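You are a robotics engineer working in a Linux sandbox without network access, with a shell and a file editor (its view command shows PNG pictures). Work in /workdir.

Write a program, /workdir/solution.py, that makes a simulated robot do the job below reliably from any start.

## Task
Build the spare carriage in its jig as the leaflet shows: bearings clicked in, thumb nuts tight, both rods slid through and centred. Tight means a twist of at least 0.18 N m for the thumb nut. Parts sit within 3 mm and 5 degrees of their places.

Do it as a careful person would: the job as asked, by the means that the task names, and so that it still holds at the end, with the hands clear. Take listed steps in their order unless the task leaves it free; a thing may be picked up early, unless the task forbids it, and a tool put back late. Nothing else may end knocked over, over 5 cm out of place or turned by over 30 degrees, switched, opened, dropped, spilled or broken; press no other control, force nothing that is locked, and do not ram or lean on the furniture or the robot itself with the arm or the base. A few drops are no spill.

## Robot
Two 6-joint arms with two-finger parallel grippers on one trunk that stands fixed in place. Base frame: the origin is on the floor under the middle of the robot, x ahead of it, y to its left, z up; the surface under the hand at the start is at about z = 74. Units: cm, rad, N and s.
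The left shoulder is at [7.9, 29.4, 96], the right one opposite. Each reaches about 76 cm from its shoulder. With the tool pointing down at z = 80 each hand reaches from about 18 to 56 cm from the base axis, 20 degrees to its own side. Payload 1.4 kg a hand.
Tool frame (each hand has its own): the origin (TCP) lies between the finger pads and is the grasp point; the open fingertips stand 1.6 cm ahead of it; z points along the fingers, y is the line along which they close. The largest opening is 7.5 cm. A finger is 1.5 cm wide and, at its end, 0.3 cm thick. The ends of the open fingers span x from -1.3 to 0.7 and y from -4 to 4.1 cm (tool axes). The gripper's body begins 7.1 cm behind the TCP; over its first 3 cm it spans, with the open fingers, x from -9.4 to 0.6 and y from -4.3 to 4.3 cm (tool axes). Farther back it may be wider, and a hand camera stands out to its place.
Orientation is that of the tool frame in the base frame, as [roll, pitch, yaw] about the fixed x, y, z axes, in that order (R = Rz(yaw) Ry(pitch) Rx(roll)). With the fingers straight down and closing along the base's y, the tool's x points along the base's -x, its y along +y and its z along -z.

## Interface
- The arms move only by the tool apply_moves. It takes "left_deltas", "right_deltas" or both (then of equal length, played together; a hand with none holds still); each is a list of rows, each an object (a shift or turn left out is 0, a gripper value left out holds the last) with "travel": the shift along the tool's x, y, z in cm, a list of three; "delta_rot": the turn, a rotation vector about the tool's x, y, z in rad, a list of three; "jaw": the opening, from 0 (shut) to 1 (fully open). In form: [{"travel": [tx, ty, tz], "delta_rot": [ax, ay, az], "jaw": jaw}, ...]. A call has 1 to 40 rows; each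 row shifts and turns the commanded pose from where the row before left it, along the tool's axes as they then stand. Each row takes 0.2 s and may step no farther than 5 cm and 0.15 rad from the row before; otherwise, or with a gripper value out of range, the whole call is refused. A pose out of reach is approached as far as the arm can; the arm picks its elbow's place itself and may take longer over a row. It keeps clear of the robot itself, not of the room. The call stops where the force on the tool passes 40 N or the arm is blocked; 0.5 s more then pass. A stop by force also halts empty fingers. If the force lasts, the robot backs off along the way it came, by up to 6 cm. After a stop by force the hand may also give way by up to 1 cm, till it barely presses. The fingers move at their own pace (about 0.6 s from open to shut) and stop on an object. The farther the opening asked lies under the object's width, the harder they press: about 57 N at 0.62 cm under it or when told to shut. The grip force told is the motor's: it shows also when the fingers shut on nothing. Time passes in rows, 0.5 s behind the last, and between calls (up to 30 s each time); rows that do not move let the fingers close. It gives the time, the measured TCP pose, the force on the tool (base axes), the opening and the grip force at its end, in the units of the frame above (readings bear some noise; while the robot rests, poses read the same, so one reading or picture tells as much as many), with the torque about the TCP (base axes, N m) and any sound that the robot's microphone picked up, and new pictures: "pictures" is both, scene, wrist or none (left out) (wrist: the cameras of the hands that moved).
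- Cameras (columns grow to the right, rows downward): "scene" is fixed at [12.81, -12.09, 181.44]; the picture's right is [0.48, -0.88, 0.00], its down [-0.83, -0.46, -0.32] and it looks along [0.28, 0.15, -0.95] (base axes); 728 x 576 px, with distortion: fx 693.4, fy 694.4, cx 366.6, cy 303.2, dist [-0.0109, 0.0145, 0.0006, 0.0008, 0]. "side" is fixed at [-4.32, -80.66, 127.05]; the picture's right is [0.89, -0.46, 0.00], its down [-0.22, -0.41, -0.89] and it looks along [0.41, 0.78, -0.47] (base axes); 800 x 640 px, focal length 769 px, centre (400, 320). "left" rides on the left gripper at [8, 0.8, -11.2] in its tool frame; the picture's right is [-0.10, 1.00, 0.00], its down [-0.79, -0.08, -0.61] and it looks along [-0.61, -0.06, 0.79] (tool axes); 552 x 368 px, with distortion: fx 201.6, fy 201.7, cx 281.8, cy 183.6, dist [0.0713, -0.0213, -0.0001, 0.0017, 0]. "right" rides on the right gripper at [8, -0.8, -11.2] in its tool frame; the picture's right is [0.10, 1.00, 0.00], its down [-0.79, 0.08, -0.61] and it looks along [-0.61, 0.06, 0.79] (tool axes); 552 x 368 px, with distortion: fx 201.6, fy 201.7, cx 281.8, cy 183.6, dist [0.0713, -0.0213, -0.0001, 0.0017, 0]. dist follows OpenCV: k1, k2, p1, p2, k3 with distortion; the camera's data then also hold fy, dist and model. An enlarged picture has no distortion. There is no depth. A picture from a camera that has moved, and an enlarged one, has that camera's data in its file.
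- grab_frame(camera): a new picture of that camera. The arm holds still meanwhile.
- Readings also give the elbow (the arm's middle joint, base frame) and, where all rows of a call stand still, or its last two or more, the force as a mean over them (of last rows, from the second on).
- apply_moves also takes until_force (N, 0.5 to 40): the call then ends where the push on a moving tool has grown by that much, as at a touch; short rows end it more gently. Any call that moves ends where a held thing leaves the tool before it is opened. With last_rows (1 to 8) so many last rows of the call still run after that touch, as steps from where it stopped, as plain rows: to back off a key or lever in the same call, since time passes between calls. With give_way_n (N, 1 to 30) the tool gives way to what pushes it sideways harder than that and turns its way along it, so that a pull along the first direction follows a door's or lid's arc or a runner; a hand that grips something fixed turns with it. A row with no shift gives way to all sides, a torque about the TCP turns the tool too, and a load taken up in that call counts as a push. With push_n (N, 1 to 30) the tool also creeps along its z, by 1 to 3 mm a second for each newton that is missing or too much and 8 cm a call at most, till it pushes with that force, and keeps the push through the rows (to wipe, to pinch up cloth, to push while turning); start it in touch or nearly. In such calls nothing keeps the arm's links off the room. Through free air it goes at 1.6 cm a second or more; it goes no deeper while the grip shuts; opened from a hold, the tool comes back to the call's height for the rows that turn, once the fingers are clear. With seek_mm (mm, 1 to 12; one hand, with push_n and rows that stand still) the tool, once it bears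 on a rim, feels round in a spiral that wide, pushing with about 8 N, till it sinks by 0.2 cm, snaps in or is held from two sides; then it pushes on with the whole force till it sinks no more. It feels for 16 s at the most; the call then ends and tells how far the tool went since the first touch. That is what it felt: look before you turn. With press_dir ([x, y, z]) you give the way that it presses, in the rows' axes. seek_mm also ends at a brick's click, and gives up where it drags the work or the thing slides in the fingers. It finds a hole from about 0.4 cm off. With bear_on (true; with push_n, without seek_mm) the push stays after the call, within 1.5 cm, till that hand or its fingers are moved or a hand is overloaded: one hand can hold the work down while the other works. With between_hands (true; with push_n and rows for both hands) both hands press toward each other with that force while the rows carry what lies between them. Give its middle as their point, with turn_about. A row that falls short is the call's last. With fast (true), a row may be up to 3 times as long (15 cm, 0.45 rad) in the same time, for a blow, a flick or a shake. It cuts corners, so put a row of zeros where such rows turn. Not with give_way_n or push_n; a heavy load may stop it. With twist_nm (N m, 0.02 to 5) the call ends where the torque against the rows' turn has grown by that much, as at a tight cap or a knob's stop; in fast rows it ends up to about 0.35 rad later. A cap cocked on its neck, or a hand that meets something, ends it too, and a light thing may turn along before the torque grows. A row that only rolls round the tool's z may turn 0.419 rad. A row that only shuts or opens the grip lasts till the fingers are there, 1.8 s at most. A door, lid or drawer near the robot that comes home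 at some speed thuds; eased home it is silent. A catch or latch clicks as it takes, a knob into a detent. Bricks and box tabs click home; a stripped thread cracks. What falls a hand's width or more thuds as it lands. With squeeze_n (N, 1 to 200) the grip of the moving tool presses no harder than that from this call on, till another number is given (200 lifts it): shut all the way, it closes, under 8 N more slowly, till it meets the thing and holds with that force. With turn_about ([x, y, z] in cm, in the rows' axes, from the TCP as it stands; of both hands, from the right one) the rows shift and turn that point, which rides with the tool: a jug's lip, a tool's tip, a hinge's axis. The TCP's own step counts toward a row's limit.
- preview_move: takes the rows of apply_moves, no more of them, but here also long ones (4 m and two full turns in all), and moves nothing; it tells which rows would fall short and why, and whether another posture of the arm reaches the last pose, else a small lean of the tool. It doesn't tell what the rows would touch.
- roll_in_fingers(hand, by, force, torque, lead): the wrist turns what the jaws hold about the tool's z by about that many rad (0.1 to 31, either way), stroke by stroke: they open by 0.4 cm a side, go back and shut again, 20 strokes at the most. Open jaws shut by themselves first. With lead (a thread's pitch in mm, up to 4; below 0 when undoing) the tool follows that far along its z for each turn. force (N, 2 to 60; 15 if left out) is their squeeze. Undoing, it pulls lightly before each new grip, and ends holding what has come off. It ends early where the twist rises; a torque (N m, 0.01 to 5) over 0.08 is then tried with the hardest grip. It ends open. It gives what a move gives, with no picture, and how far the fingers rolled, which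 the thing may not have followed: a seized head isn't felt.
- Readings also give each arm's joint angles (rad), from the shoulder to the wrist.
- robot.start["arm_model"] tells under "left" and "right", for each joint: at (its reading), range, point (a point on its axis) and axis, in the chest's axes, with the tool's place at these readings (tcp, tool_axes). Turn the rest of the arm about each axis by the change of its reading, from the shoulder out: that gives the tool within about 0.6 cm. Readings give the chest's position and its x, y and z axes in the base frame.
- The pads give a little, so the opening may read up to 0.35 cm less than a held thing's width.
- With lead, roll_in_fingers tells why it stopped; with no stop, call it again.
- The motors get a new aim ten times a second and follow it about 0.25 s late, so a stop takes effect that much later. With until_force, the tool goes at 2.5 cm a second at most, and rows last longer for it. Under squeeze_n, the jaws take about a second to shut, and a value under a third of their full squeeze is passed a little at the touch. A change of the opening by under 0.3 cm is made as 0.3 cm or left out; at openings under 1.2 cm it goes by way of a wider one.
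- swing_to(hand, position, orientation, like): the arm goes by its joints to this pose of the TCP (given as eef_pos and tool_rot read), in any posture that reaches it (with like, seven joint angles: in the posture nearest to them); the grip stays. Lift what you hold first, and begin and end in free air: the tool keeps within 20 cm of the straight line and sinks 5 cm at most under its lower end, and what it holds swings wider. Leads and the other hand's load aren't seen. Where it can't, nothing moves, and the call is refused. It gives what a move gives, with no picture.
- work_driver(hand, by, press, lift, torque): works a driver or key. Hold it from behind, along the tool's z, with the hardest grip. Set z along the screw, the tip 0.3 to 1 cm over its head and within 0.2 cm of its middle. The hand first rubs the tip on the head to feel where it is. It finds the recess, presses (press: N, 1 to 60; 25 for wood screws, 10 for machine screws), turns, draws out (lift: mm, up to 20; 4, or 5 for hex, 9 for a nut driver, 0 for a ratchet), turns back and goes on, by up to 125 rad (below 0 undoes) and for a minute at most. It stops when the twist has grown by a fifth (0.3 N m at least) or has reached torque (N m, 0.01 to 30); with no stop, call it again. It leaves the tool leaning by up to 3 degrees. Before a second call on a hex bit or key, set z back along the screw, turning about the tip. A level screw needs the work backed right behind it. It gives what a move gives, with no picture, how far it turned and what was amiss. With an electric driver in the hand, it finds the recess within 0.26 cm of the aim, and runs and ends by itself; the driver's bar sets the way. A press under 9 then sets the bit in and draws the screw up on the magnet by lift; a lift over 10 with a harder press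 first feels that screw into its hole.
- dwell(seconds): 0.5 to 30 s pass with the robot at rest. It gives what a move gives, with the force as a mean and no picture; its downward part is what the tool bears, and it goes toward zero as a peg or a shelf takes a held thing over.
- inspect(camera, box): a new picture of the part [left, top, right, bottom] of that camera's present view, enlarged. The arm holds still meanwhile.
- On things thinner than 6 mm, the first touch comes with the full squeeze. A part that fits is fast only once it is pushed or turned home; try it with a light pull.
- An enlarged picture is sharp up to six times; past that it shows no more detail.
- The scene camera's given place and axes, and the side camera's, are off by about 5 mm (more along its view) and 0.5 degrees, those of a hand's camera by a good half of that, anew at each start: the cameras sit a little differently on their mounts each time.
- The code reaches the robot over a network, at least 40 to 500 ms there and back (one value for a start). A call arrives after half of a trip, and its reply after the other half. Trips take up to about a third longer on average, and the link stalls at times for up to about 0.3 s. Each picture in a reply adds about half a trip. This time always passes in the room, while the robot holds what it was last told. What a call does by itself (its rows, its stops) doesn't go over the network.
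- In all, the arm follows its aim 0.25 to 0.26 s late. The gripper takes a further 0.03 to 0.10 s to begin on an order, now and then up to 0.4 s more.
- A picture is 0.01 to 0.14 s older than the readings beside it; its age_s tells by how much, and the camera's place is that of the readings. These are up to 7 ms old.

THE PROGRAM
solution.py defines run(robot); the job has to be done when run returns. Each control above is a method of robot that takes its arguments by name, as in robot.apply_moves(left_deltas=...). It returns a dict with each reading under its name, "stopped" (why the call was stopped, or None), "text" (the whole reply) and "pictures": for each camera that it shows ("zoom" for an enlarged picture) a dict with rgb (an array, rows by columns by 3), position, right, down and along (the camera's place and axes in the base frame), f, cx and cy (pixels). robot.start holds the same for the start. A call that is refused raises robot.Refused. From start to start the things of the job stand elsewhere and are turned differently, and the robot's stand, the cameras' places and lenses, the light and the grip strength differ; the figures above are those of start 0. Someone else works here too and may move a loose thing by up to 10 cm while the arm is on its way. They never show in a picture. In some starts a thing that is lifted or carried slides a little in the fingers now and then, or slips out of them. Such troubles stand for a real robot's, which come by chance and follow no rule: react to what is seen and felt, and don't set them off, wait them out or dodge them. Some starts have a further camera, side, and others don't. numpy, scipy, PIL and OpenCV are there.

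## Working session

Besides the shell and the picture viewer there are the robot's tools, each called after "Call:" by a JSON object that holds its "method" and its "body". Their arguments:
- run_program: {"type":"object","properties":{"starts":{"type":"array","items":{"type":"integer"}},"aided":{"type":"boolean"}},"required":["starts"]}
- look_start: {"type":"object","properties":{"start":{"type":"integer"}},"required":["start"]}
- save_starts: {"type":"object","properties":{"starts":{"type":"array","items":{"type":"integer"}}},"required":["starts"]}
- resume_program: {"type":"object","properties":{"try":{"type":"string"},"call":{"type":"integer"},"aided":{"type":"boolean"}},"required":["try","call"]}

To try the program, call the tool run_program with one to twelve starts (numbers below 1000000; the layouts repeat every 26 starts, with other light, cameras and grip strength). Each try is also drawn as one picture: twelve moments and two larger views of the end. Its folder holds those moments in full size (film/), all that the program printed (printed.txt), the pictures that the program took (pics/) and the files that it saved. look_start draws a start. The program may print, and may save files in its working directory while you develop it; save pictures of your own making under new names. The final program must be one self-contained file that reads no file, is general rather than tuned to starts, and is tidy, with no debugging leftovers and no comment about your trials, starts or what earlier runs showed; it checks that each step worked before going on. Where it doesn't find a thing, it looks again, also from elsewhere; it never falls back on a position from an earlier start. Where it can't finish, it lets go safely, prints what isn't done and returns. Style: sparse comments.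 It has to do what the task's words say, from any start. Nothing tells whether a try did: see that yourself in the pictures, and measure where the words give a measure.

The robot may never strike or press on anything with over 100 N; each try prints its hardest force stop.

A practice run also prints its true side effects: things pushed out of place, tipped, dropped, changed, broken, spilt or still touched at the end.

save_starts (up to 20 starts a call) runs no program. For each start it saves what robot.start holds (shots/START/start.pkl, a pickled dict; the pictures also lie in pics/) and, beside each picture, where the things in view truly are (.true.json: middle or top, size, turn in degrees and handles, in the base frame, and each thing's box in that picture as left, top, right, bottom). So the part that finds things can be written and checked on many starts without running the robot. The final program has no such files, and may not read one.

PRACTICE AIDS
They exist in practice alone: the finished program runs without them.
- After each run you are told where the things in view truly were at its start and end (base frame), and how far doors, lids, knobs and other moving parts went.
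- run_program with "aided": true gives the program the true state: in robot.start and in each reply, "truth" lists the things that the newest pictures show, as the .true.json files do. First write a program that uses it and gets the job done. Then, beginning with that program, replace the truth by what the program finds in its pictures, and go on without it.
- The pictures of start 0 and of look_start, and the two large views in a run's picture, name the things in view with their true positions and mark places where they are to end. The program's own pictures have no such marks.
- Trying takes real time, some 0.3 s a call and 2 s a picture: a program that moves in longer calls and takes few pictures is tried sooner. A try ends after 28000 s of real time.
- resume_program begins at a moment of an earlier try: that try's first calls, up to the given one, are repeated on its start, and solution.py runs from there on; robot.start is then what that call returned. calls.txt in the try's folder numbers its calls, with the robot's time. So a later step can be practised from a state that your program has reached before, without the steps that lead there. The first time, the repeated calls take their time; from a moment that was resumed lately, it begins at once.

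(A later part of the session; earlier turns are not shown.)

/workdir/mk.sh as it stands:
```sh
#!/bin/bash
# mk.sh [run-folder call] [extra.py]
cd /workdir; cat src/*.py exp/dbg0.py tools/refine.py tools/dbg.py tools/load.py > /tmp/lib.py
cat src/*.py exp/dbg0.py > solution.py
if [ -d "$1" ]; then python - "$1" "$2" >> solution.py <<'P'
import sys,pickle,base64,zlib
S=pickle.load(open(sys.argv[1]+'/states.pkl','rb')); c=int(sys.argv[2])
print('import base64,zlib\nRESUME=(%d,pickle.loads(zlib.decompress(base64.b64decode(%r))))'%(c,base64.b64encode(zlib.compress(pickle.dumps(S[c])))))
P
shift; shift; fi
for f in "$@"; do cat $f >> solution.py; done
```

```bash
cd /workdir && cat tools/show.py tools/show2.py tools/mock.py tools/ed.py tools/load.py tools/tr.py; ls tools runs
```

```text
"""show.py RUN out idx... : pictures from log.pkl with the fits drawn"""
import sys,pickle,numpy as np,cv2
from PIL import Image
sys.path.insert(0,'/workdir/tools'); from mont import mont
def draw(e,k=1,dots=True):
    im=cv2.resize((255*(e['rgb']/255)**0.8).astype(np.uint8),None,fx=k,fy=k,interpolation=cv2.INTER_CUBIC)
    for f in e['fits']*dots:
        for uv,good in f['uv']:
            for p,g in zip(uv,good): cv2.circle(im,tuple(np.round((p+.5)*k*16-8).astype(int).tolist()),14,(0,255,0) if g else (255,0,0),-1,cv2.LINE_AA,4)
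    return im
if __name__=='__main__':
    import glob
    L=pickle.load(open(glob.glob('/workdir/runs/'+sys.argv[1]+'*/log.pkl')[0],'rb'))['pics']
    if len(sys.argv)==2:
        for i,e in enumerate(L): print(i,round(e['t']),e['side'],round(e['f']),e['rgb'].shape,e['held'],[(f['tag'],round(f['support'],2)) for f in e['fits']])
    else:
        ims=[]
        for a in sys.argv[2:]:
            i=int(a.rstrip('n')); im=draw(L[i],1,not a.endswith('n')); cv2.putText(im,str(i),(5,25),0,0.8,(255,255,0),2); ims.append(Image.fromarray(im))
        mont(ims,'/tmp/o.png',2 if len(ims)>1 else 1,None if len(ims)<=4 else (690,460))
import sys,pickle,glob,numpy as np,cv2
from PIL import Image
sys.path.insert(0,'/workdir/tools'); from mont import mont; from show import draw
ims=[];C={}
for a in sys.argv[1:]:
    r,a=a.split(':')
    if r not in C: C[r]=pickle.load(open(glob.glob('/workdir/runs/*'+r+'*/log.pkl')[-1] if '_' in r else sorted(glob.glob('/workdir/runs/*start'+r+'/log.pkl'))[-1],'rb'))['pics']
    i=int(a.rstrip('n')); im=draw(C[r][i],1,not a.endswith('n')); cv2.putText(im,r+':'+str(i),(5,25),0,0.7,(255,255,0),2); ims.append(Image.fromarray(im))
mont(ims,'/tmp/o.png',2 if len(ims)<=4 else 3,None if len(ims)<=4 else (500,337))
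"""mock.py RUN [call] [steps]: runs the job's logic from a saved state on an ideal robot, without vision"""
exec(open('/tmp/lib.py').read())
import sys,inspect as _i
class Fake:
    def __init__(s,job): s.job=job; s.t=0; s.q={a.side:a.aim.copy() for a in job.arms}; s.w={a.side:a.width for a in job.arms}; s.calls=0; s.pics=0; s.stop={a.side:0 for a in job.arms}
    Refused=Exception
    def reply(s,**k):
        r=dict(stopped=None,text='',time=s.t,**k); s.calls+=1; NOW[1]+=1; s.t+=1
        for a in s.job.arms:
            q=s.q[a.side]-a.load-a.drag[1-a.way,JOINTS]; T=a.kin.forward(q)
            r.update({a.side+'_eef_pos':T.p,a.side+'_tool_rot':Rotation.from_matrix(T.R).as_euler('xyz'),a.side+'_joint angles':np.insert(q,2,0),a.side+'_grip_width':s.w[a.side],a.side+'_grasp_force':0,a.side+'_ft_force':[0,0,0],a.side+'_moment':[0,0,0]})
            if norm(a.load)>.15: r['heard']='snap'
        return r
    def apply_moves(s,**k):
        for a in s.job.arms:
            rows=k.get(a.side+'_deltas')
            if rows:
                assert len(rows)<=40; T=a.kin.forward(s.q[a.side])
                for r in rows:
                    assert norm(r['travel'])<=5 and norm(r['delta_rot'])<=.15; T=T@Pose(rot(r['delta_rot']),r['travel']); s.t+=.2
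                    q,reach=a.kin.inverse(T)
                    if reach<0 or (q<LIMITS[:,0]).any() or (q>LIMITS[:,1]).any(): note('!! OUT OF RANGE',q,reach)
                s.q[a.side]=q; s.w[a.side]=max(rows[-1]['jaw']*7.5,s.stop[a.side]); s.stop[a.side]*=rows[-1]['jaw']==0
        return s.reply()
    def swing_to(s,**k): return s.reply()
class FakePic(Picture):
    def __init__(s,arm,box):
        s.w,s.h=552,372; s.f=arm.lens['f']*552/(box[2]-box[0]); s.c=vec(276,186); s.pose=arm.camera(); s.hand=([],Pose()); s.n=0; s.links=arm.links()
def look(arm,box): arm.robot.pics+=1; NOW[1]+=1; return FakePic(arm,box)
Arm.look=look
class Fit:
    def __init__(s,pics,solids,pose,firm,*a,**k): s.pose,s.support,s.count,s.information,s.outlines=pose,.9,500,firm,[]
slide=lambda pic,solids,pose,*a,**k:pose
snap=lambda *a:None
checkpoint=lambda job,tag,**k:note('CHECKPOINT',tag)
class PartFinder:
    def __init__(s,pic,things,*a): s.things=things
    def shows(s,p): return False
    def parts(s):
        out=[Thing(t.kind,t.pose,t.merit) for t in s.things if t.kind in WANTED and not t.mounted]
        for t in out: t.info=[0]; t.fit=None
        return out
_shut=Arm.shut
def shut(arm,force):
    f=_i.stack()[1].frame.f_locals; arm.robot.stop[arm.side]=f['grip'].width-.05 if 'grip' in f else 2.55; _shut(arm,force)
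Arm.shut=shut
if __name__=='__main__':
    job,pics,L=loadrun(sys.argv[1],int(sys.argv[2]) if len(sys.argv)>2 else None)
    if len(sys.argv)>3: STEPS=[STEPS[i] for i in eval(sys.argv[3])]
    robot=Fake(job)
    for a in job.arms: a.robot=robot; a.heard=''
    t0=time.time()
    try: job.build()
    except Exception:
        import traceback; note(traceback.format_exc())
    open('/tmp/mock.txt','w').write('\n'.join(LOG)); print('\n'.join(l[:200] for l in LOG if any(k in l for k in('!!','plan','Traceback','stage','strokes','click','CHECKPOINT end')))); print(LOG[-1]); print('calls',robot.calls,'pics',robot.pics,'t',robot.t,'cpu',time.time()-t0)
def sub(f,a,b):
    f='/workdir/src/'+f if '/' not in f else f
    s=open(f).read(); assert s.count(a)==1,(f,s.count(a),a); open(f,'w').write(s.replace(a,b))
def between(f,a,b,new):
    """replace from the start of a up to (not including) b; b=None: to the end"""
    f='/workdir/src/'+f if '/' not in f else f
    s=open(f).read(); assert s.count(a)==1,(f,s.count(a),a); i=s.index(a); j=s.index(b,i+1) if b else len(s)
    open(f,'w').write(s[:i]+new+s[j:])
def mkpic(e,pose=None):
    R,p=e['pose'] if pose is None else (pose.R,pose.p)
    return Picture(dict(f=e['f'],cx=e['c'][0],cy=e['c'][1],rgb=e['rgb'],right=R[:,0],down=R[:,1],along=R[:,2],position=p))
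def load10(n):
    L=pickle.load(open(f'/workdir/runs/010_start{n}/log.pkl','rb')); jig=Pose(*L[-1]['jig']); out=[]
    for side in('left','right'):
        a=Arm.__new__(Arm); a.kin=Kinematics(side,vec(6,30 if side=='left' else -30,96)); a.side=side
        a.errors=[e for e in L if e['tag']=='cal' and e['side']==side][-1]['errors']
        for e in L:
            if e.get('side')==side and 'rgb' in e:
                pic=mkpic(e,a.model(e['q'],a.errors)@Pose(*e['eye'])); pic.tint=vec(-.16,-.2); pic.tag=e['tag']; pic.side=side; pic.hand=(finger_solids(e['width']),Pose(*e['eye']).inv()); out.append(pic)
    return jig,out
def loadrun(name,call=None):
    import glob
    d=glob.glob('/workdir/runs/'+name+'*')[0]
    L=pickle.load(open(d+'/log.pkl','rb')); pics=[]
    for i,e in enumerate(L['pics']):
        pic=mkpic(e); pic.tint=e['tint']; pic.links=e['links']; pic.side=e['side']; pic.eye=Pose(*e['eye']); pic.hand=(finger_solids(e['width']),pic.eye.inv()); pic.e=e; pic.n=i; pics.append(pic)
    PICS[:]=[dict(fits=[]) for _ in pics]
    S=pickle.load(open(d+'/states.pkl','rb'))
    job,extra=restore(None,S[call or min(S)])
    return job,pics,L
exec(open('/tmp/lib.py').read())
import sys,glob
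L=pickle.load(open(glob.glob('/workdir/runs/'+sys.argv[1]+'*/log.pkl')[0],'rb'))['trace']
t0,t1=float(sys.argv[2]),float(sys.argv[3])
np.set_printoptions(precision=3,suppress=True,linewidth=250)
for e in L:
    if t0<=e['t']<=t1:
        k=Kinematics(e['side'],vec(6,30 if e['side']=='left' else -30,96))
        d=twist(k.forward(e['q']),k.forward(e['aim']))
        print('%.0f'%e['t'],e['n'],'lag',e['aim']-e['q'],'off',np.round(d[:3],1),np.round(norm(d[3:]),2),'p',np.round(e['p'],2),'F',e['F'],'M',e['M'],'w',e['w'])
runs:
003_start2
005_start2
006_start18
006_start2
007_start28
007_start54
008_start12
009_start12
010_start1040
010_start1041
010_start1042
010_start1043
010_start1044
010_start1045
010_start1046
010_start1047
010_start1048
010_start1049
010_start1050
010_start1051
011_start1066
011_start1074
012_start1074
013_start1074
015_start1092
015_start1093
015_start1094
015_start1095
015_start1096
015_start1098
015_start1099
015_start1100
015_start1105
015_start1107
015_start1109
015_start1116
016_start1092

tools:
cam.py
dbg.py
ed.py
ev.py
lay.py
load.py
mock.py
mont.py
planall.py
refine.py
show.py
show2.py
tr.py
```

```bash
cd /workdir && grep -n "CHECKPOINT" runs/015_start1092/log.txt; sed -n '/CHECKPOINT nut call/,/CHECKPOINT rod/p' runs/015_start1092/log.txt | cut -c1-220 | head -80
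```

```text
46:    78 c46 CHECKPOINT spacer call 46
56:   110 c58 CHECKPOINT held call 58
66:   127 c71 CHECKPOINT spacer call 71
76:   153 c85 CHECKPOINT held call 85
86:   174 c100 CHECKPOINT cover call 100
98:   203 c115 CHECKPOINT held call 115
108:   223 c130 CHECKPOINT nut call 130
117:   248 c141 CHECKPOINT held call 141
131:   270 c159 CHECKPOINT nut on call 159
156:   452 c216 CHECKPOINT end call 216
   223 c130 CHECKPOINT nut call 130
   223 c130 plan nut [66.86 18.53 74.65] left direct True merit 2.63 z [ 0.63 -0.11 -0.77] y [0.17 0.98 0.  ] (np.int64(-8), np.int64(0), np.int64(-9), np.int64(1), np.int64(0), np.int64(5))
   223 c130 travel right [ 26. -48.  98.] rise 0 least 2.36
   231 c131 travel left [66.3  18.63 81.83] rise 0 least 5.00
   236 c133   seen nut [67.03 18.37 74.65] [-0. -0.  1.] [  0.96   0.69 163.     1.75]
   240 c136 measure nut 0.57 269 [-0.19  0.01 -0.26] [0.02 0.01 1.  ]
   243 c138 at grip [0.09 0.09 0.04]
   245 c139 shut 2.42 of 2.60
   248 c141 held nut 0.82 228 1 [-0.07 -0.   -0.04 -0.29  0.94  0.01] w 2.42
   248 c141 CHECKPOINT held call 141
   248 c141 travel left [47.62 -5.77 85.56] rise 0 least 2.50
   252 c143 sight left doubt 0.07 sup 0.80 772 [ 0.01 -0.09  0.02 -0.08 -0.66 -0.06]
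   254 c146 held nut 0.76 221 1 [-0.   -0.    0.01 -0.39  0.14 -0.32] w 2.42
   254 c146 register 0.76 1227 [0.02 0.07 0.09] [ 0.14 -0.21  0.26]
   254 c146 line up [ 0.01 -0.1   0.43]
   261 c151 on stud [0.07 0.01 0.39]
   261 c153 held nut 0.78 224 1 [ 0.03  0.01 -0.05 -0.42  0.11 -0.09] w 2.42
   261 c153 register 0.76 1102 [-0.02 -0.03  0.02] [-0.14 -0.26  0.34]
   261 c153   stands [ 0.1  -0.04  0.42]
   265 c154 turn -0.90 did [-0.01  0.   -0.9 ] at [-0.09 -0.15 -0.16] [-0.01, 0.019, -0.02, 0.026, -0.012, -0.02] [-0.03, -0.04, 0.12] 2.42
   265 c156 held nut 0.77 226 1 [ 0.01  0.    0.01  0.18  0.78 -0.35] w 2.42
   265 c156 register 0.77 840 [-0.1  -0.11 -0.18] [ 0.03  0.29 -0.01]
   265 c156   stands [ 0.01 -0.13  0.43]
   270 c159 CHECKPOINT nut on call 159
   270 c159 strokes right 5.00 129.76 -70.24
   270 c159 travel left [26. 48. 98.] rise 0 least 1.69
   276 c160 travel right [48.18 -5.95 85.46] rise 0 least 3.15
   285 c162 sight right doubt 0.07 sup 0.84 795 [-0.22  0.21  0.11  0.36 -0.05 -0.68]
   287 c164 nut 0.53 261 [0.04 4.86 3.65] [ 0.01 -0.01  1.  ]
   289 c165 regrip [-0.07 -0.15 -0.15]
   304 c168 turn -3.49 did [0.   0.02 2.8 ] at [ 0.05 -0.37 -0.26] [-0.007, -0.034, 0.027, -0.029, 0.013, 0.026] [-0.04, -0.02, 0.12] 2.50
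   316 c173 nut 0.56 263 [0.01 4.87 3.52] [-0.01  0.02  1.  ]
   318 c174 regrip [0.12 0.08 0.15]
   330 c177 turn -3.49 did [-0.    0.02  2.8 ] at [-0.02 -0.48 -0.17] [-0.007, -0.043, 0.019, -0.023, 0.008, 0.022] [-0.04, 0.04, 0.1] 2.45
   343 c182 nut 0.57 262 [-0.08  4.85  3.4 ] [ 0.03 -0.02  1.  ]
   343 c182 regrip [ 0.02 -0.09 -0.07]
   357 c185 turn -3.49 did [-0.    0.02  2.8 ] at [ 0.02 -0.38 -0.17] [-0.007, -0.044, 0.019, -0.019, 0.011, 0.024] [0.09, 0.02, 0.12] 2.48
   370 c190 nut 0.54 263 [-0.02  4.84  3.3 ] [ 0.03 -0.02  1.  ]
   370 c190 regrip [ 0.12  0.01 -0.15]
   383 c193 turn -3.49 did [-0.    0.01  2.8 ] at [ 0.04 -0.42 -0.18] [-0.007, -0.044, 0.02, -0.023, 0.013, 0.024] [0.0, -0.08, 0.12] 2.50
   396 c198 nut 0.57 265 [-0.02  4.87  3.29] [ 0.02 -0.02  1.  ]
   396 c198 regrip [-0.01 -0.02 -0.19]
   409 c201 turn -3.49 did [-0.    0.01  2.8 ] at [ 0.02 -0.41 -0.15] [-0.007, -0.042, 0.02, -0.025, 0.012, 0.021] [0.04, 0.02, 0.05] 2.44
   422 c206 nut 0.62 264 [-0.04  4.88  3.2 ] [ 0.03 -0.02  1.  ]
   422 c206 regrip [ 0.08 -0.   -0.16]
   437 c209 turn -3.49 did [-0.    0.01  2.8 ] at [ 0.04 -0.41 -0.18] [-0.006, -0.04, 0.017, -0.024, 0.016, 0.02] [-0.02, 0.14, 0.07] 2.50
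   449 c214 nut 0.56 262 [-0.07  4.86  3.1 ] [ 0.03 -0.02  1.  ]
   452 c216 seated 0.00 0 [-0.  0.  0. -0. -0. -0.]
   452 c216 CHECKPOINT end call 216
```

View /workdir/runs/016_start1092/film.png

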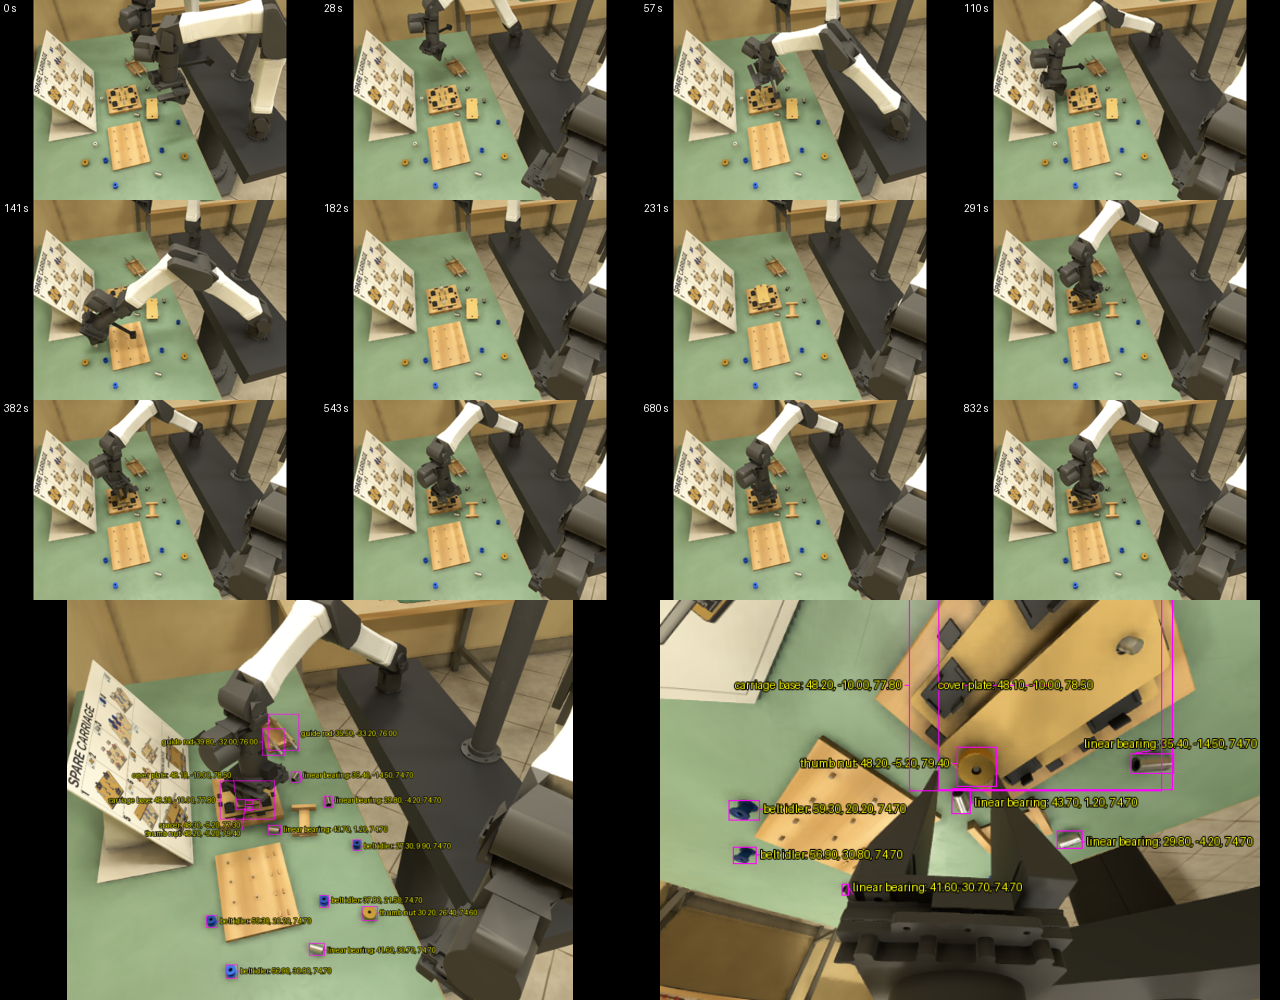

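```bash
cd /workdir && ./mk.sh && grep -l "plan rod" runs/015*/log.txt; grep -h "fixtures" runs/015*/log.txt | cut -c1-260; cat tools/ev.py; cat tools/lay.py; cat tools/planall.py
```

```text
runs/015_start1094/log.txt
runs/015_start1095/log.txt
runs/015_start1098/log.txt
runs/015_start1107/log.txt
runs/015_start1109/log.txt
    78 c46 fixtures [('jig', 0.0, array([ 48.1, -10.7])), ('parts board', 0.84, array([49.75, 14.5 ])), ('cover rest', 0.88, array([36.5, -0.5])), ('rod rest', 0.8, array([ 37.  , -33.75])), ('leaflet', 0.91, array([ 61.25, -15.5 ]))]
    78 c46 fixtures [('jig', 0.0, array([ 56.86, -15.97])), ('parts board', 0.71, array([59.  , 10.75])), ('cover rest', 0.59, array([ 52.75, -41.75])), ('rod rest', 0.43, array([ 51.75, -44.25])), ('leaflet', 0.91, array([ 74.  , -21.25]))]
   122 c71 fixtures [('jig', 0.0, array([ 56.86, -15.97])), ('parts board', 0.73, array([59. , 10.5])), ('cover rest', 0.73, array([45.75,  1.75])), ('rod rest', 0.76, array([ 52.  , -43.75])), ('leaflet', 0.92, array([ 74.  , -21.25]))]
    71 c46 fixtures [('jig', 0.0, array([ 47.19, -14.9 ])), ('parts board', 0.73, array([46.5 , 13.25])), ('cover rest', 0.87, array([32.25,  7.  ])), ('rod rest', 0.77, array([ 42.25, -39.25])), ('leaflet', 0.9, array([ 64.5 , -24.75]))]
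    83 c46 fixtures [('jig', 0.0, array([53.05, -5.63])), ('parts board', 0.85, array([53.75, 19.75])), ('cover rest', 0.89, array([36.,  3.])), ('rod rest', 0.78, array([ 48.25, -27.  ])), ('leaflet', 0.91, array([71.75,  2.  ]))]
    77 c46 fixtures [('jig', 0.0, array([48.57,  0.56])), ('parts board', 0.76, array([48.25, 25.75])), ('cover rest', 0.57, array([ 35. , -23.5])), ('rod rest', 0.45, array([ 33.75, -24.  ])), ('leaflet', 0.95, array([66.25, -4.  ]))]
   118 c71 fixtures [('jig', 0.0, array([48.57,  0.56])), ('parts board', 0.74, array([48.25, 26.25])), ('cover rest', 0.57, array([ 34.75, -23.75])), ('rod rest', 0.47, array([ 33.5, -24. ])), ('leaflet', 0.86, array([66.25, -3.75]))]
    73 c46 fixtures [('jig', 0.0, array([54.16,  0.36])), ('parts board', 0.84, array([56.75, 25.75])), ('cover rest', 0.86, array([37.75, 21.  ])), ('rod rest', 0.8, array([ 51.25, -22.  ])), ('leaflet', 0.94, array([69.75, -8.5 ]))]
    69 c46 fixtures [('jig', 0.0, array([53.18, -0.78])), ('parts board', 0.9, array([56. , 24.5])), ('cover rest', 0.82, array([41.25, 13.5 ])), ('rod rest', 0.75, array([ 45.5, -26.5])), ('leaflet', 0.94, array([ 70.75, -12.25]))]
    69 c46 fixtures [('jig', 0.0, array([48.58,  1.78])), ('parts board', 0.85, array([51., 27.])), ('cover rest', 0.86, array([33.25, 18.  ])), ('rod rest', 0.82, array([32.75, -9.75])), ('leaflet', 0.91, array([70.25,  2.25]))]
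    70 c46 fixtures [('jig', 0.0, array([48.54,  0.5 ])), ('parts board', 0.83, array([50.25, 26.75])), ('cover rest', 0.82, array([34., 17.])), ('rod rest', 0.78, array([ 40.5 , -28.25])), ('leaflet', 0.95, array([65.5, -3.5]))]
    69 c46 fixtures [('jig', 0.0, array([47.21, -1.  ])), ('parts board', 0.86, array([49.25, 24.  ])), ('cover rest', 0.89, array([29.5, 11. ])), ('rod rest', 0.81, array([ 35. , -25.5])), ('leaflet', 0.92, array([64.5 , -8.25]))]
    69 c46 fixtures [('jig', 0.0, array([48.29, -0.49])), ('parts board', 0.84, array([50. , 24.5])), ('cover rest', 0.9, array([35.25, 15.25])), ('rod rest', 0.81, array([ 31., -16.])), ('leaflet', 0.92, array([67.5 ,  1.75]))]
    68 c46 fixtures [('jig', 0.0, array([47.87, -9.77])), ('parts board', 0.65, array([50.25, 15.5 ])), ('cover rest', 0.79, array([33.75,  9.5 ])), ('rod rest', 0.8, array([ 39.25, -38.25])), ('leaflet', 0.83, array([ 65.25, -12.75]))]
from lay import things as truth
NAME={'belt idler':'idler','spacer':'spacer','linear bearing':'bearing','thumb nut':'nut'}
def fixtures(jig,pics):
    T=[Thing(HOLDER,jig),Thing(CARRIAGE,jig)]
    flat=lambda P:Pose(P.R,vec(*P.p[:2],TABLE))
    s,P=find_slab(pics,74.8,7,10,T); T.append(Thing(BOARD,flat(P)))
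    s,P=find_slab(pics,75.9,2.5,6.2,T); T+=[Thing(COVER,P.moved(-.25*UP)),Thing(COVER_REST,flat(P))]
    s,P=find_slab(pics,74.8,4,6,T); T+=[Thing(ROD_REST,flat(P))]+[Thing(ROD,flat(P)@Pose(about(vec(0,1,0)),[x,0,2])) for x in(2.2,-2.2)]
    s,P=find_leaflet(pics); T.append(Thing(LEAFLET,P)); return T,find_table(pics)
def align(found,tr):
    A=np.array([t['centre'][:2] for t in tr]); B=np.array([f[:2] for f in found]); C=A.copy()
    for lim in(4,3,2,1.5):
        D=np.linalg.norm(C[:,None]-B,axis=2); j=D.argmin(1); ok=D.min(1)<lim
        a,b=A[ok],B[j[ok]]; u,_,v=np.linalg.svd((b-b.mean(0)).T@(a-a.mean(0))); C=(A-a.mean(0))@(u@v).T+b.mean(0)
    return C
import json,glob,sys,numpy as np,cv2
def things(n):
    out={}
    for s in [x for x in glob.glob('/workdir/shots/*') if int(x.split('/')[-1])%26==n%26]:
        for f in glob.glob(s+'/pics/*.true.json'):
            for t in json.load(open(f))['things']:
                out[(t['name'],round(t['centre'][0]),round(t['centre'][1]))]=t
    return list(out.values())
COL={'belt idler':(30,60,220),'spacer':(255,255,255),'guide rod':(160,160,160),'cover plate':(230,190,60),'linear bearing':(90,90,90),'thumb nut':(200,110,0),'parts board':(190,150,110)}
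def draw(n,k=4):
    im=np.full((70*k,110*k,3),(120,170,120),np.uint8)
    P=lambda p:(int((55-p[1])*k),int((88-p[0])*k))
    for x in range(20,90,10): cv2.line(im,P((x,55)),P((x,-55)),(110,155,110),1)
    for y in range(-50,60,10): cv2.line(im,P((18,y)),P((88,y)),(110,155,110) if y else (90,120,90),1)
    for t in sorted(things(n),key=lambda t:-t['size'][0]*t['size'][1]):
        a=np.radians(t['yaw']); c=np.array(t['centre'][:2]); u=np.array([np.cos(a),np.sin(a)]); v=np.array([-u[1],u[0]])
        pts=np.array([P(c+sx*u*t['size'][0]/2+sy*v*t['size'][1]/2) for sx,sy in((1,1),(1,-1),(-1,-1),(-1,1))])
        if t['name'] in COL: cv2.fillPoly(im,[pts],COL[t['name']])
        else: cv2.polylines(im,[pts],True,(150,0,150),1)
    cv2.putText(im,str(n),(5,20),0,.7,(0,0,0),2)
    return im
if __name__=='__main__':
    from PIL import Image
    sys.path.insert(0,'/workdir/tools'); from mont import mont
    mont([Image.fromarray(draw(int(n))) for n in sys.argv[1:]],'/workdir/pics/lay.png',4)
exec(open('/tmp/lib.py').read())
import sys; sys.path.insert(0,'tools'); exec(open('tools/ev.py').read())
def fake(n):
    jig,pics=load10(n); pics=[p for p in pics if p.tag in('near','far','jig')]
    job=Job.__new__(Job); job.arms=job.right,job.left=Arm.__new__(Arm),Arm.__new__(Arm)
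    for a,s,sg in zip(job.arms,('right','left'),(-1,1)):
        a.side,a.sign,a.kin,a.errors,a.trim,a.held=s,sg,Kinematics(s,vec(6,30*sg,96)),USUAL,Pose(),None
    job.things=[Thing(PLATFORM, Pose(p=TABLE * UP)),Thing(HOLDER,jig),Thing(CARRIAGE,jig)]; job.jig=jig
    job.find_fixtures(pics); job.list_parts([p for p in pics if p.side=='left']); return job
for n in map(int,sys.argv[1:]):
    job=fake(n); print(n,job.jig.p)
    for kind,pose in STEPS:
        place=job.jig@pose; ts=sorted(job.loose(kind),key=lambda t:norm(t.pose.p-place.p))
        if not ts: continue
        t0=time.time(); r=job.choose(ts[0],place,job.arms); 
        print(' ',kind.name,ts[0].pose.p,'%.1fs'%(time.time()-t0),r and ('%.2f'%r[0],r[1].side,r[3],r[2].tool.R[:,2],tuple(map(int,r[2].key))))
        ts[0].pose,ts[0].mounted=place,True
```

```bash
cd /workdir && for f in $(grep -l "plan rod" runs/015*/log.txt); do echo == $f; sed -n '/CHECKPOINT rod/,$p' $f | cut -c1-200 | head -42; done | head -150
```

```text
== runs/015_start1094/log.txt
   174 c114 CHECKPOINT rod call 114
   174 c114 plan rod [ 44.45 -39.37  76.  ] right direct True merit 2.67 z [-0.03 -0.57 -0.82] y [ 1.   -0.05  0.  ] (35, 12.0)
   174 c114 travel right [ 44.58 -36.88  82.66] rise 0 least 3.47
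   180 c117 measure rod 0.44 199 [ 0.04 -0.3   0.04] [ 0.03  1.   -0.  ]
   180 c117 plan rod [ 44.45 -39.37  76.  ] right direct True merit 2.67 z [-0.03 -0.57 -0.82] y [ 1.   -0.05  0.  ] (35, 12.0)
   180 c117 travel right [ 44.58 -36.88  82.66] rise 0 least 4.85
   182 c120 measure rod 0.42 186 [ 0.09 -0.31  0.1 ] [ 0.03  1.   -0.  ]
   182 c120 plan rod [ 44.45 -39.37  76.  ] right direct True merit 2.67 z [-0.03 -0.57 -0.82] y [ 1.   -0.05  0.  ] (35, 12.0)
   182 c120 travel right [ 44.58 -36.88  82.66] rise 0 least 4.30
   184 c123 measure rod 0.45 192 [ 0.04 -0.34  0.05] [ 0.03  1.   -0.  ]
   184 c123 plan rod [ 44.45 -39.37  76.  ] right direct True merit 2.67 z [-0.03 -0.57 -0.82] y [ 1.   -0.05  0.  ] (35, 12.0)
   184 c123 travel right [ 44.58 -36.88  82.66] rise 0 least 4.85
   186 c126 measure rod 0.45 191 [ 0.05 -0.33  0.07] [ 0.03  1.   -0.  ]
   186 c126 plan rod [ 44.45 -39.37  76.  ] right direct True merit 2.67 z [-0.03 -0.57 -0.82] y [ 1.   -0.05  0.  ] (35, 12.0)
   186 c126 travel right [ 44.58 -36.88  82.66] rise 0 least 4.43
   188 c129 measure rod 0.72 206 [ 0.35  0.1  -0.24] [0.07 1.   0.02]
   192 c132 measure rod 0.61 117 [0.12 0.28 0.14] [0.07 1.   0.  ]
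   198 c137 at grip [-0.11  0.01  0.07]
   199 c138 shut 0.72 of 0.80
   201 c140 held rod 0.73 93 1 [ 0.03  0.   -0.17  0.05  0.15  0.11] w 0.72
   201 c140 CHECKPOINT held call 140
   201 c140 travel right [ 51.17 -35.12  82.85] rise 3 least 2.48
   213 c143 sight right doubt 0.10 sup 0.74 529 [ 0.33 -0.19  0.07  0.62 -0.13 -0.04]
   217 c148 held rod 0.84 204 1 [-0.02  0.02 -0.01 -0.07 -0.8  -0.04] w 0.72
   217 c148 register 0.90 267 [ 0.05 -0.01 -0.02] [0.06 0.03 0.09]
   217 c148 line up [ 0.28 -0.07  0.12] [-0.58  0.01 -0.25]
   221 c155 held rod 0.77 212 1 [-0.03 -0.01 -0.02  0.07 -0.27  0.02] w 0.72
   221 c155 register 0.80 390 [-0.02  0.3   0.07] [ 0.29 -0.1   0.07]
   221 c155 line up [ 0.07 -0.28 -0.03] [ 0.11 -0.    0.32]
   230 c163 lined [-0.06  0.03 -0.05]
   232 c164 entering (0, 0) [-0.1  -0.08 -0.19]
   235 c166 sliding 4 [-0.07 -0.02 -0.07] [0.011, -0.044, 0.014, -0.013, -0.026, 0.015]
   237 c167 sliding 6.50 [-0.09  0.03 -0.1 ] [0.012, -0.045, 0.015, -0.015, -0.024, 0.017]
   239 c168 sliding 8.60 [-0.12  0.22 -0.15] [0.017, -0.044, 0.014, -0.017, -0.023, 0.019]
   242 c171 seated 0.89 123 [-0.09  0.   -0.16  1.05 -0.43  0.07]
   242 c171 CHECKPOINT end call 171
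== runs/015_start1095/log.txt
   272 c146 CHECKPOINT rod call 146
   272 c146 plan rod [ 46.4 -25.8  76. ] right direct True merit 2.82 z [ 0.31  0.48 -0.82] y [-0.84  0.54  0.  ] (35, 12.0)
   272 c146 travel right [ 45.05 -27.89  82.66] rise 0 least 4.08
   276 c148   seen nut [ 47.02 -14.93  74.93] [0.02 0.23 0.97] [  0.55   0.51 102.     1.16]
   276 c149 measure rod 0.86 222 [-0.06 -0.26 -0.13] [ 0.53  0.85 -0.  ]
   281 c152 measure rod 0.73 126 [-0.08  0.07 -0.02] [ 0.52  0.85 -0.  ]
   290 c158 at grip [-0.04 -0.03  0.19]
   291 c159 shut 0.70 of 0.80
   293 c161 held rod 0.67 89 1 [-0.17  0.04  0.29 -0.12 -1.48 -0.07] w 0.70
   293 c161 CHECKPOINT held call 161
   293 c161 travel right [ 49.63 -26.32  83.01] rise 0 least 2.52
   297 c163 sight right doubt 0.11 sup 0.72 563 [ 0.26 -0.12  0.18  0.12  0.02  0.08]
   302 c168 held rod 0.91 212 1 [-0.09 -0.01 -0.19  0.12  1.56 -0.16] w 0.70
   302 c168 register 0.91 588 [0.15 0.04 0.1 ] [ 0.06 -0.41 -0.22]
   302 c168 line up [0.18 0.19 0.56] [ 1.74  0.06 -0.47]
   308 c175 held rod 0.92 213 1 [ 0.01 -0.   -0.02  0.11  0.06 -0.07] w 0.70
   308 c175 register 0.86 706 [-0.05  0.06  0.06] [ 0.24  0.11 -0.02]
   308 c175 line up [-0.04 -0.41 -0.07] [0.4  0.01 0.22]
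   319 c183 lined [-0.07  0.04 -0.1 ]
   322 c184 entering (0, 0) [-0.35  1.07 -0.07]
   331 c191 lined [-0.14 -0.03 -0.08]
   333 c192 entering (0, 0) [0.   0.14 0.04]
   336 c194 sliding 4 [0.13 0.01 0.05] [0.004, -0.04, 0.017, -0.026, -0.002, 0.014]
   339 c195 sliding 6.50 [ 0.03 -0.05 -0.06] [0.005, 0.022, -0.016, -0.023, -0.006, 0.009]
   341 c196 sliding 8.60 [ 0.08  0.19 -0.02] [0.008, 0.027, -0.025, -0.021, 0.003, 0.011]
   344 c199 seated 0.89 127 [ 0.03  0.   -0.24  3.49 -0.29 -0.48]
   344 c199 CHECKPOINT end call 199
== runs/015_start1098/log.txt
   240 c151 CHECKPOINT rod call 151
   240 c151 plan rod [ 53.44 -22.23  76.  ] right direct True merit 2.74 z [ 0.06  0.57 -0.82] y [-0.99  0.1   0.  ] (35, 12.0)
   240 c151 travel right [ 53.18 -24.7   82.66] rise 0 least 2.59
   245 c154 measure rod 0.91 204 [ 0.19  0.08 -0.24] [ 0.1   0.99 -0.  ]
   249 c157 measure rod 0.84 124 [ 0.04  0.38 -0.16] [ 0.1   0.99 -0.  ]
   252 c159 at grip [-0.05 -0.   -0.11]
   253 c160 shut 0.70 of 0.80
   256 c162 held rod 0.86 92 1 [-0.02  0.02 -0.18  0.16 -0.   -0.14] w 0.70
   256 c162 CHECKPOINT held call 162
   256 c162 travel right [ 57.66 -19.98  82.94] rise 0 least 4.00
   258 c164 sight right doubt 0.11 sup 0.75 532 [ 0.06 -0.19  0.17  0.12  0.08 -0.15]
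   263 c169 held rod 0.91 217 1 [-0.04  0.    0.03  0.3  -0.16  0.02] w 0.70
   263 c169 register 0.88 376 [0.08 0.06 0.14] [ 0.28 -0.08 -0.1 ]
   263 c169 line up [0.18 0.07 0.42] [ 0.54 -0.02 -0.05]
   268 c176 held rod 0.91 213 1 [-0.01 -0.   -0.    0.02  0.03  0.04] w 0.68
   268 c176 register 0.81 474 [-0.02  0.04  0.08] [ 0.1  -0.2  -0.32]
   268 c176 line up [-0.25 -0.51 -0.14] [ 1.11 -0.04  0.25]
   277 c184 lined [ 0.06 -0.02  0.08]
   280 c185 entering (0, 0) [0.07 0.23 0.21]
   282 c187 sliding 4 [ 0.1  -0.07  0.15] [0.004, 0.023, -0.015, -0.021, -0.019, 0.013]
   285 c188 sliding 6.50 [0.02 0.04 0.05] [0.009, 0.023, -0.018, -0.018, 0.016, 0.019]
   287 c189 sliding 8.60 [0.04 0.04 0.04] [0.008, 0.02, -0.009, -0.02, 0.014, 0.019]
   290 c192 seated 0.98 125 [ 0.02 -0.   -0.03  3.29 -0.12 -0.01]
   290 c192 CHECKPOINT end call 192
== runs/015_start1107/log.txt
   175 c122 CHECKPOINT rod call 122
   175 c122 plan rod [ 33.15 -24.3   76.  ] left direct True merit 2.55 z [-0.22 -0.54 -0.81] y [ 0.83 -0.54  0.14] (35, 12.0)
   175 c122 travel left [ 34.43 -22.16  82.67] rise 0 least 4.23
   182 c125 measure rod 0.41 231 [ 0.04  0.52 -0.33] [0.55 0.83 0.02]
   182 c125 plan rod [ 33.15 -24.3   76.  ] left direct True merit 2.54 z [-0.22 -0.54 -0.81] y [ 0.83 -0.54  0.14] (35, 12.0)
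   182 c125 travel left [ 34.43 -22.16  82.67] rise 0 least 4.82
   184 c128 measure rod 0.49 187 [-0.08 -0.11 -0.08] [ 0.54  0.84 -0.  ]
   184 c128 plan rod [ 33.15 -24.3   76.  ] left direct True merit 2.54 z [-0.22 -0.54 -0.81] y [ 0.83 -0.54  0.14] (35, 12.0)
   184 c128 travel left [ 34.43 -22.16  82.67] rise 0 least 3.45
   187 c131 measure rod 0.41 204 [-0.15  0.29 -0.28] [0.56 0.83 0.02]
   187 c131 plan rod [ 33.15 -24.3   76.  ] left direct True merit 2.54 z [-0.22 -0.54 -0.81] y [ 0.83 -0.54  0.14] (35, 12.0)
   187 c131 travel left [ 34.43 -22.16  82.67] rise 0 least 4.30
   189 c134 measure rod 0.39 216 [-0.06 -0.08 -0.04] [0.54 0.84 0.  ]
   189 c134 plan rod [ 33.15 -24.3   76.  ] left direct True merit 2.54 z [-0.22 -0.54 -0.81] y [ 0.83 -0.54  0.14] (35, 12.0)
   189 c134 travel left [ 34.43 -22.16  82.67] rise 0 least 4.82
   191 c137 measure rod 0.41 226 [-0.09  0.47 -0.22] [0.56 0.83 0.01]
   191 c137 plan rod [ 33.15 -24.3   76.  ] left direct True merit 2.54 z [-0.22 -0.54 -0.81] y [ 0.83 -0.54  0.14] (35, 12.0)
   191 c137 travel left [ 34.43 -22.16  82.67] rise 0 least 4.82
   194 c140 measure rod 0.42 200 [-0.04  0.02 -0.08] [0.54 0.84 0.  ]
   194 c140 plan rod [ 33.15 -24.3   76.  ] left direct True merit 2.54 z [-0.22 -0.54 -0.81] y [ 0.83 -0.54  0.14] (35, 12.0)
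   194 c140 travel left [ 34.43 -22.16  82.67] rise 0 least 4.25
   196 c143 measure rod 0.46 207 [-0.26 -0.43  0.03] [ 0.54  0.84 -0.  ]
   196 c143 plan rod [ 33.15 -24.3   76.  ] left direct True merit 2.54 z [-0.22 -0.54 -0.81] y [ 0.83 -0.54  0.14] (35, 12.0)
   196 c143 travel left [ 34.43 -22.16  82.67] rise 0 least 4.82
   198 c146 measure rod 0.40 218 [-0.08  0.23 -0.24] [0.55 0.83 0.01]
   198 c146 plan rod [ 33.15 -24.3   76.  ] left direct True merit 2.54 z [-0.22 -0.54 -0.81] y [ 0.83 -0.54  0.14] (35, 12.0)
   198 c146 travel left [ 34.43 -22.16  82.67] rise 0 least 4.82
   200 c149 measure rod 0.48 204 [-0.25 -0.46  0.04] [ 0.54  0.84 -0.  ]
   200 c149 plan rod [ 33.15 -24.3   76.  ] left direct True merit 2.54 z [-0.22 -0.54 -0.81] y [ 0.83 -0.54  0.14] (35, 12.0)
   200 c149 travel left [ 34.43 -22.16  82.67] rise 0 least 4.82
   203 c152 measure rod 0.44 197 [-0.13 -0.26  0.05] [ 0.54  0.84 -0.  ]
   203 c152 Traceback (most recent call last):
  File "solution.py", line 2079, in run
    main(job,extra)
    ~~~~^^^^^^^^^^^
  File "solution.py", line 2090, in main
    job.build()
    ~~~~~~~~~^^
  File "solution.py", line 2013, in build
    self.mount(kind, place)
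    ~~~~~~~~~~^^^^^^^^^^^^^
  File "solution.py", line 1989, in mount
== runs/015_start1109/log.txt
   273 c183 CHECKPOINT rod call 183
   273 c183 plan rod [ 33.13 -15.43  76.  ] left direct True merit 2.90 z [ 0.15 -0.55 -0.82] y [0.97 0.26 0.  ] (35, 12.0)
   273 c183 travel right [ 26. -48.  98.] rise 0 least 2.49
   279 c184    text right stops so far: 1
   279 c184 travel left [ 32.48 -13.03  82.66] rise 0 least 4.77
   285 c185    text left stops so far: 1
   285 c187 measure rod 0.73 215 [-0.19 -0.04 -0.08] [-0.25  0.97  0.01]
   287 c188    text left stops so far: 1
   288 c189    text left stops so far: 1
   288 c190 measure rod 0.73 130 [-0.14  0.19 -0.21] [-0.24  0.97  0.02]
   290 c191    text left stops so far: 1
   290 c192    text left stops so far: 1
   292 c193    text left stops so far: 1
   292 c193 at grip [ 0.01  0.01 -0.08]
   293 c194    text left stops so far: 1
   293 c194 shut 0.72 of 0.80
```

```bash
cd /workdir && python tools/show.py 015_start1096 | head -30; python tools/show.py 015_start1093 | head -24; python tools/show2.py 1096:13n 1096:14n 1096:15n 1096:16n 1093:13n 1093:14n
```

```text
0 0 right 464 (372, 552, 3) None []
1 0 left 462 (372, 552, 3) None []
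2 9 right 358 (372, 552, 3) None [('jig', 0.91)]
3 13 right 499 (372, 552, 3) None [('sight', 0.91)]
4 16 right 464 (372, 552, 3) None [('sight', 0.96)]
5 21 right 414 (372, 552, 3) None [('sight', 0.92)]
6 24 right 422 (372, 552, 3) None [('sight', 0.9)]
7 28 right 686 (372, 552, 3) None [('sight', 0.94)]
8 32 right 420 (372, 552, 3) None []
9 32 right 425 (372, 552, 3) None []
10 36 right 420 (372, 552, 3) None []
11 36 right 425 (372, 552, 3) None []
12 40 right 420 (372, 552, 3) None []
13 40 right 425 (372, 552, 3) None []
14 49 left 501 (372, 552, 3) None [('sight', 0.94)]
15 52 left 456 (372, 552, 3) None [('sight', 0.93)]
16 57 left 408 (372, 552, 3) None [('sight', 0.95)]
17 61 left 413 (372, 552, 3) None [('sight', 0.9)]
18 65 left 677 (372, 552, 3) None [('sight', 0.97)]
19 69 left 420 (372, 552, 3) None []
20 69 left 425 (372, 552, 3) None []
21 73 left 420 (372, 552, 3) None []
22 73 left 425 (372, 552, 3) None []
23 77 left 420 (372, 552, 3) None []
24 77 left 425 (372, 552, 3) None []
25 83 left 420 (372, 552, 3) None []
26 83 left 425 (372, 552, 3) None []
27 88 left 420 (372, 552, 3) None []
28 88 left 425 (372, 552, 3) None []
29 92 left 420 (372, 552, 3) None []
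0 0 right 464 (372, 552, 3) None []
1 0 left 460 (372, 552, 3) None []
2 8 right 358 (372, 552, 3) None [('jig', 0.89)]
3 12 right 470 (372, 552, 3) None [('sight', 0.92)]
4 15 right 445 (372, 552, 3) None [('sight', 0.92)]
5 20 right 421 (372, 552, 3) None [('sight', 0.89)]
6 24 right 432 (372, 552, 3) None [('sight', 0.83)]
7 28 right 664 (372, 552, 3) None [('sight', 0.92)]
8 32 right 420 (372, 552, 3) None []
9 32 right 425 (372, 552, 3) None []
10 36 right 420 (372, 552, 3) None []
11 36 right 425 (372, 552, 3) None []
12 40 right 420 (372, 552, 3) None []
13 40 right 425 (372, 552, 3) None []
14 50 left 905 (372, 552, 3) None [('sight', 0.89)]
15 53 left 782 (372, 552, 3) None [('sight', 0.85)]
16 58 left 503 (372, 552, 3) None [('sight', 0.96)]
17 62 left 441 (372, 552, 3) None [('sight', 0.88)]
18 66 left 966 (372, 552, 3) None [('sight', 0.95)]
19 70 left 420 (372, 552, 3) None []
20 70 left 425 (372, 552, 3) None []
21 74 left 420 (372, 552, 3) None []
22 74 left 425 (372, 552, 3) None []
23 78 left 420 (372, 552, 3) None []
```

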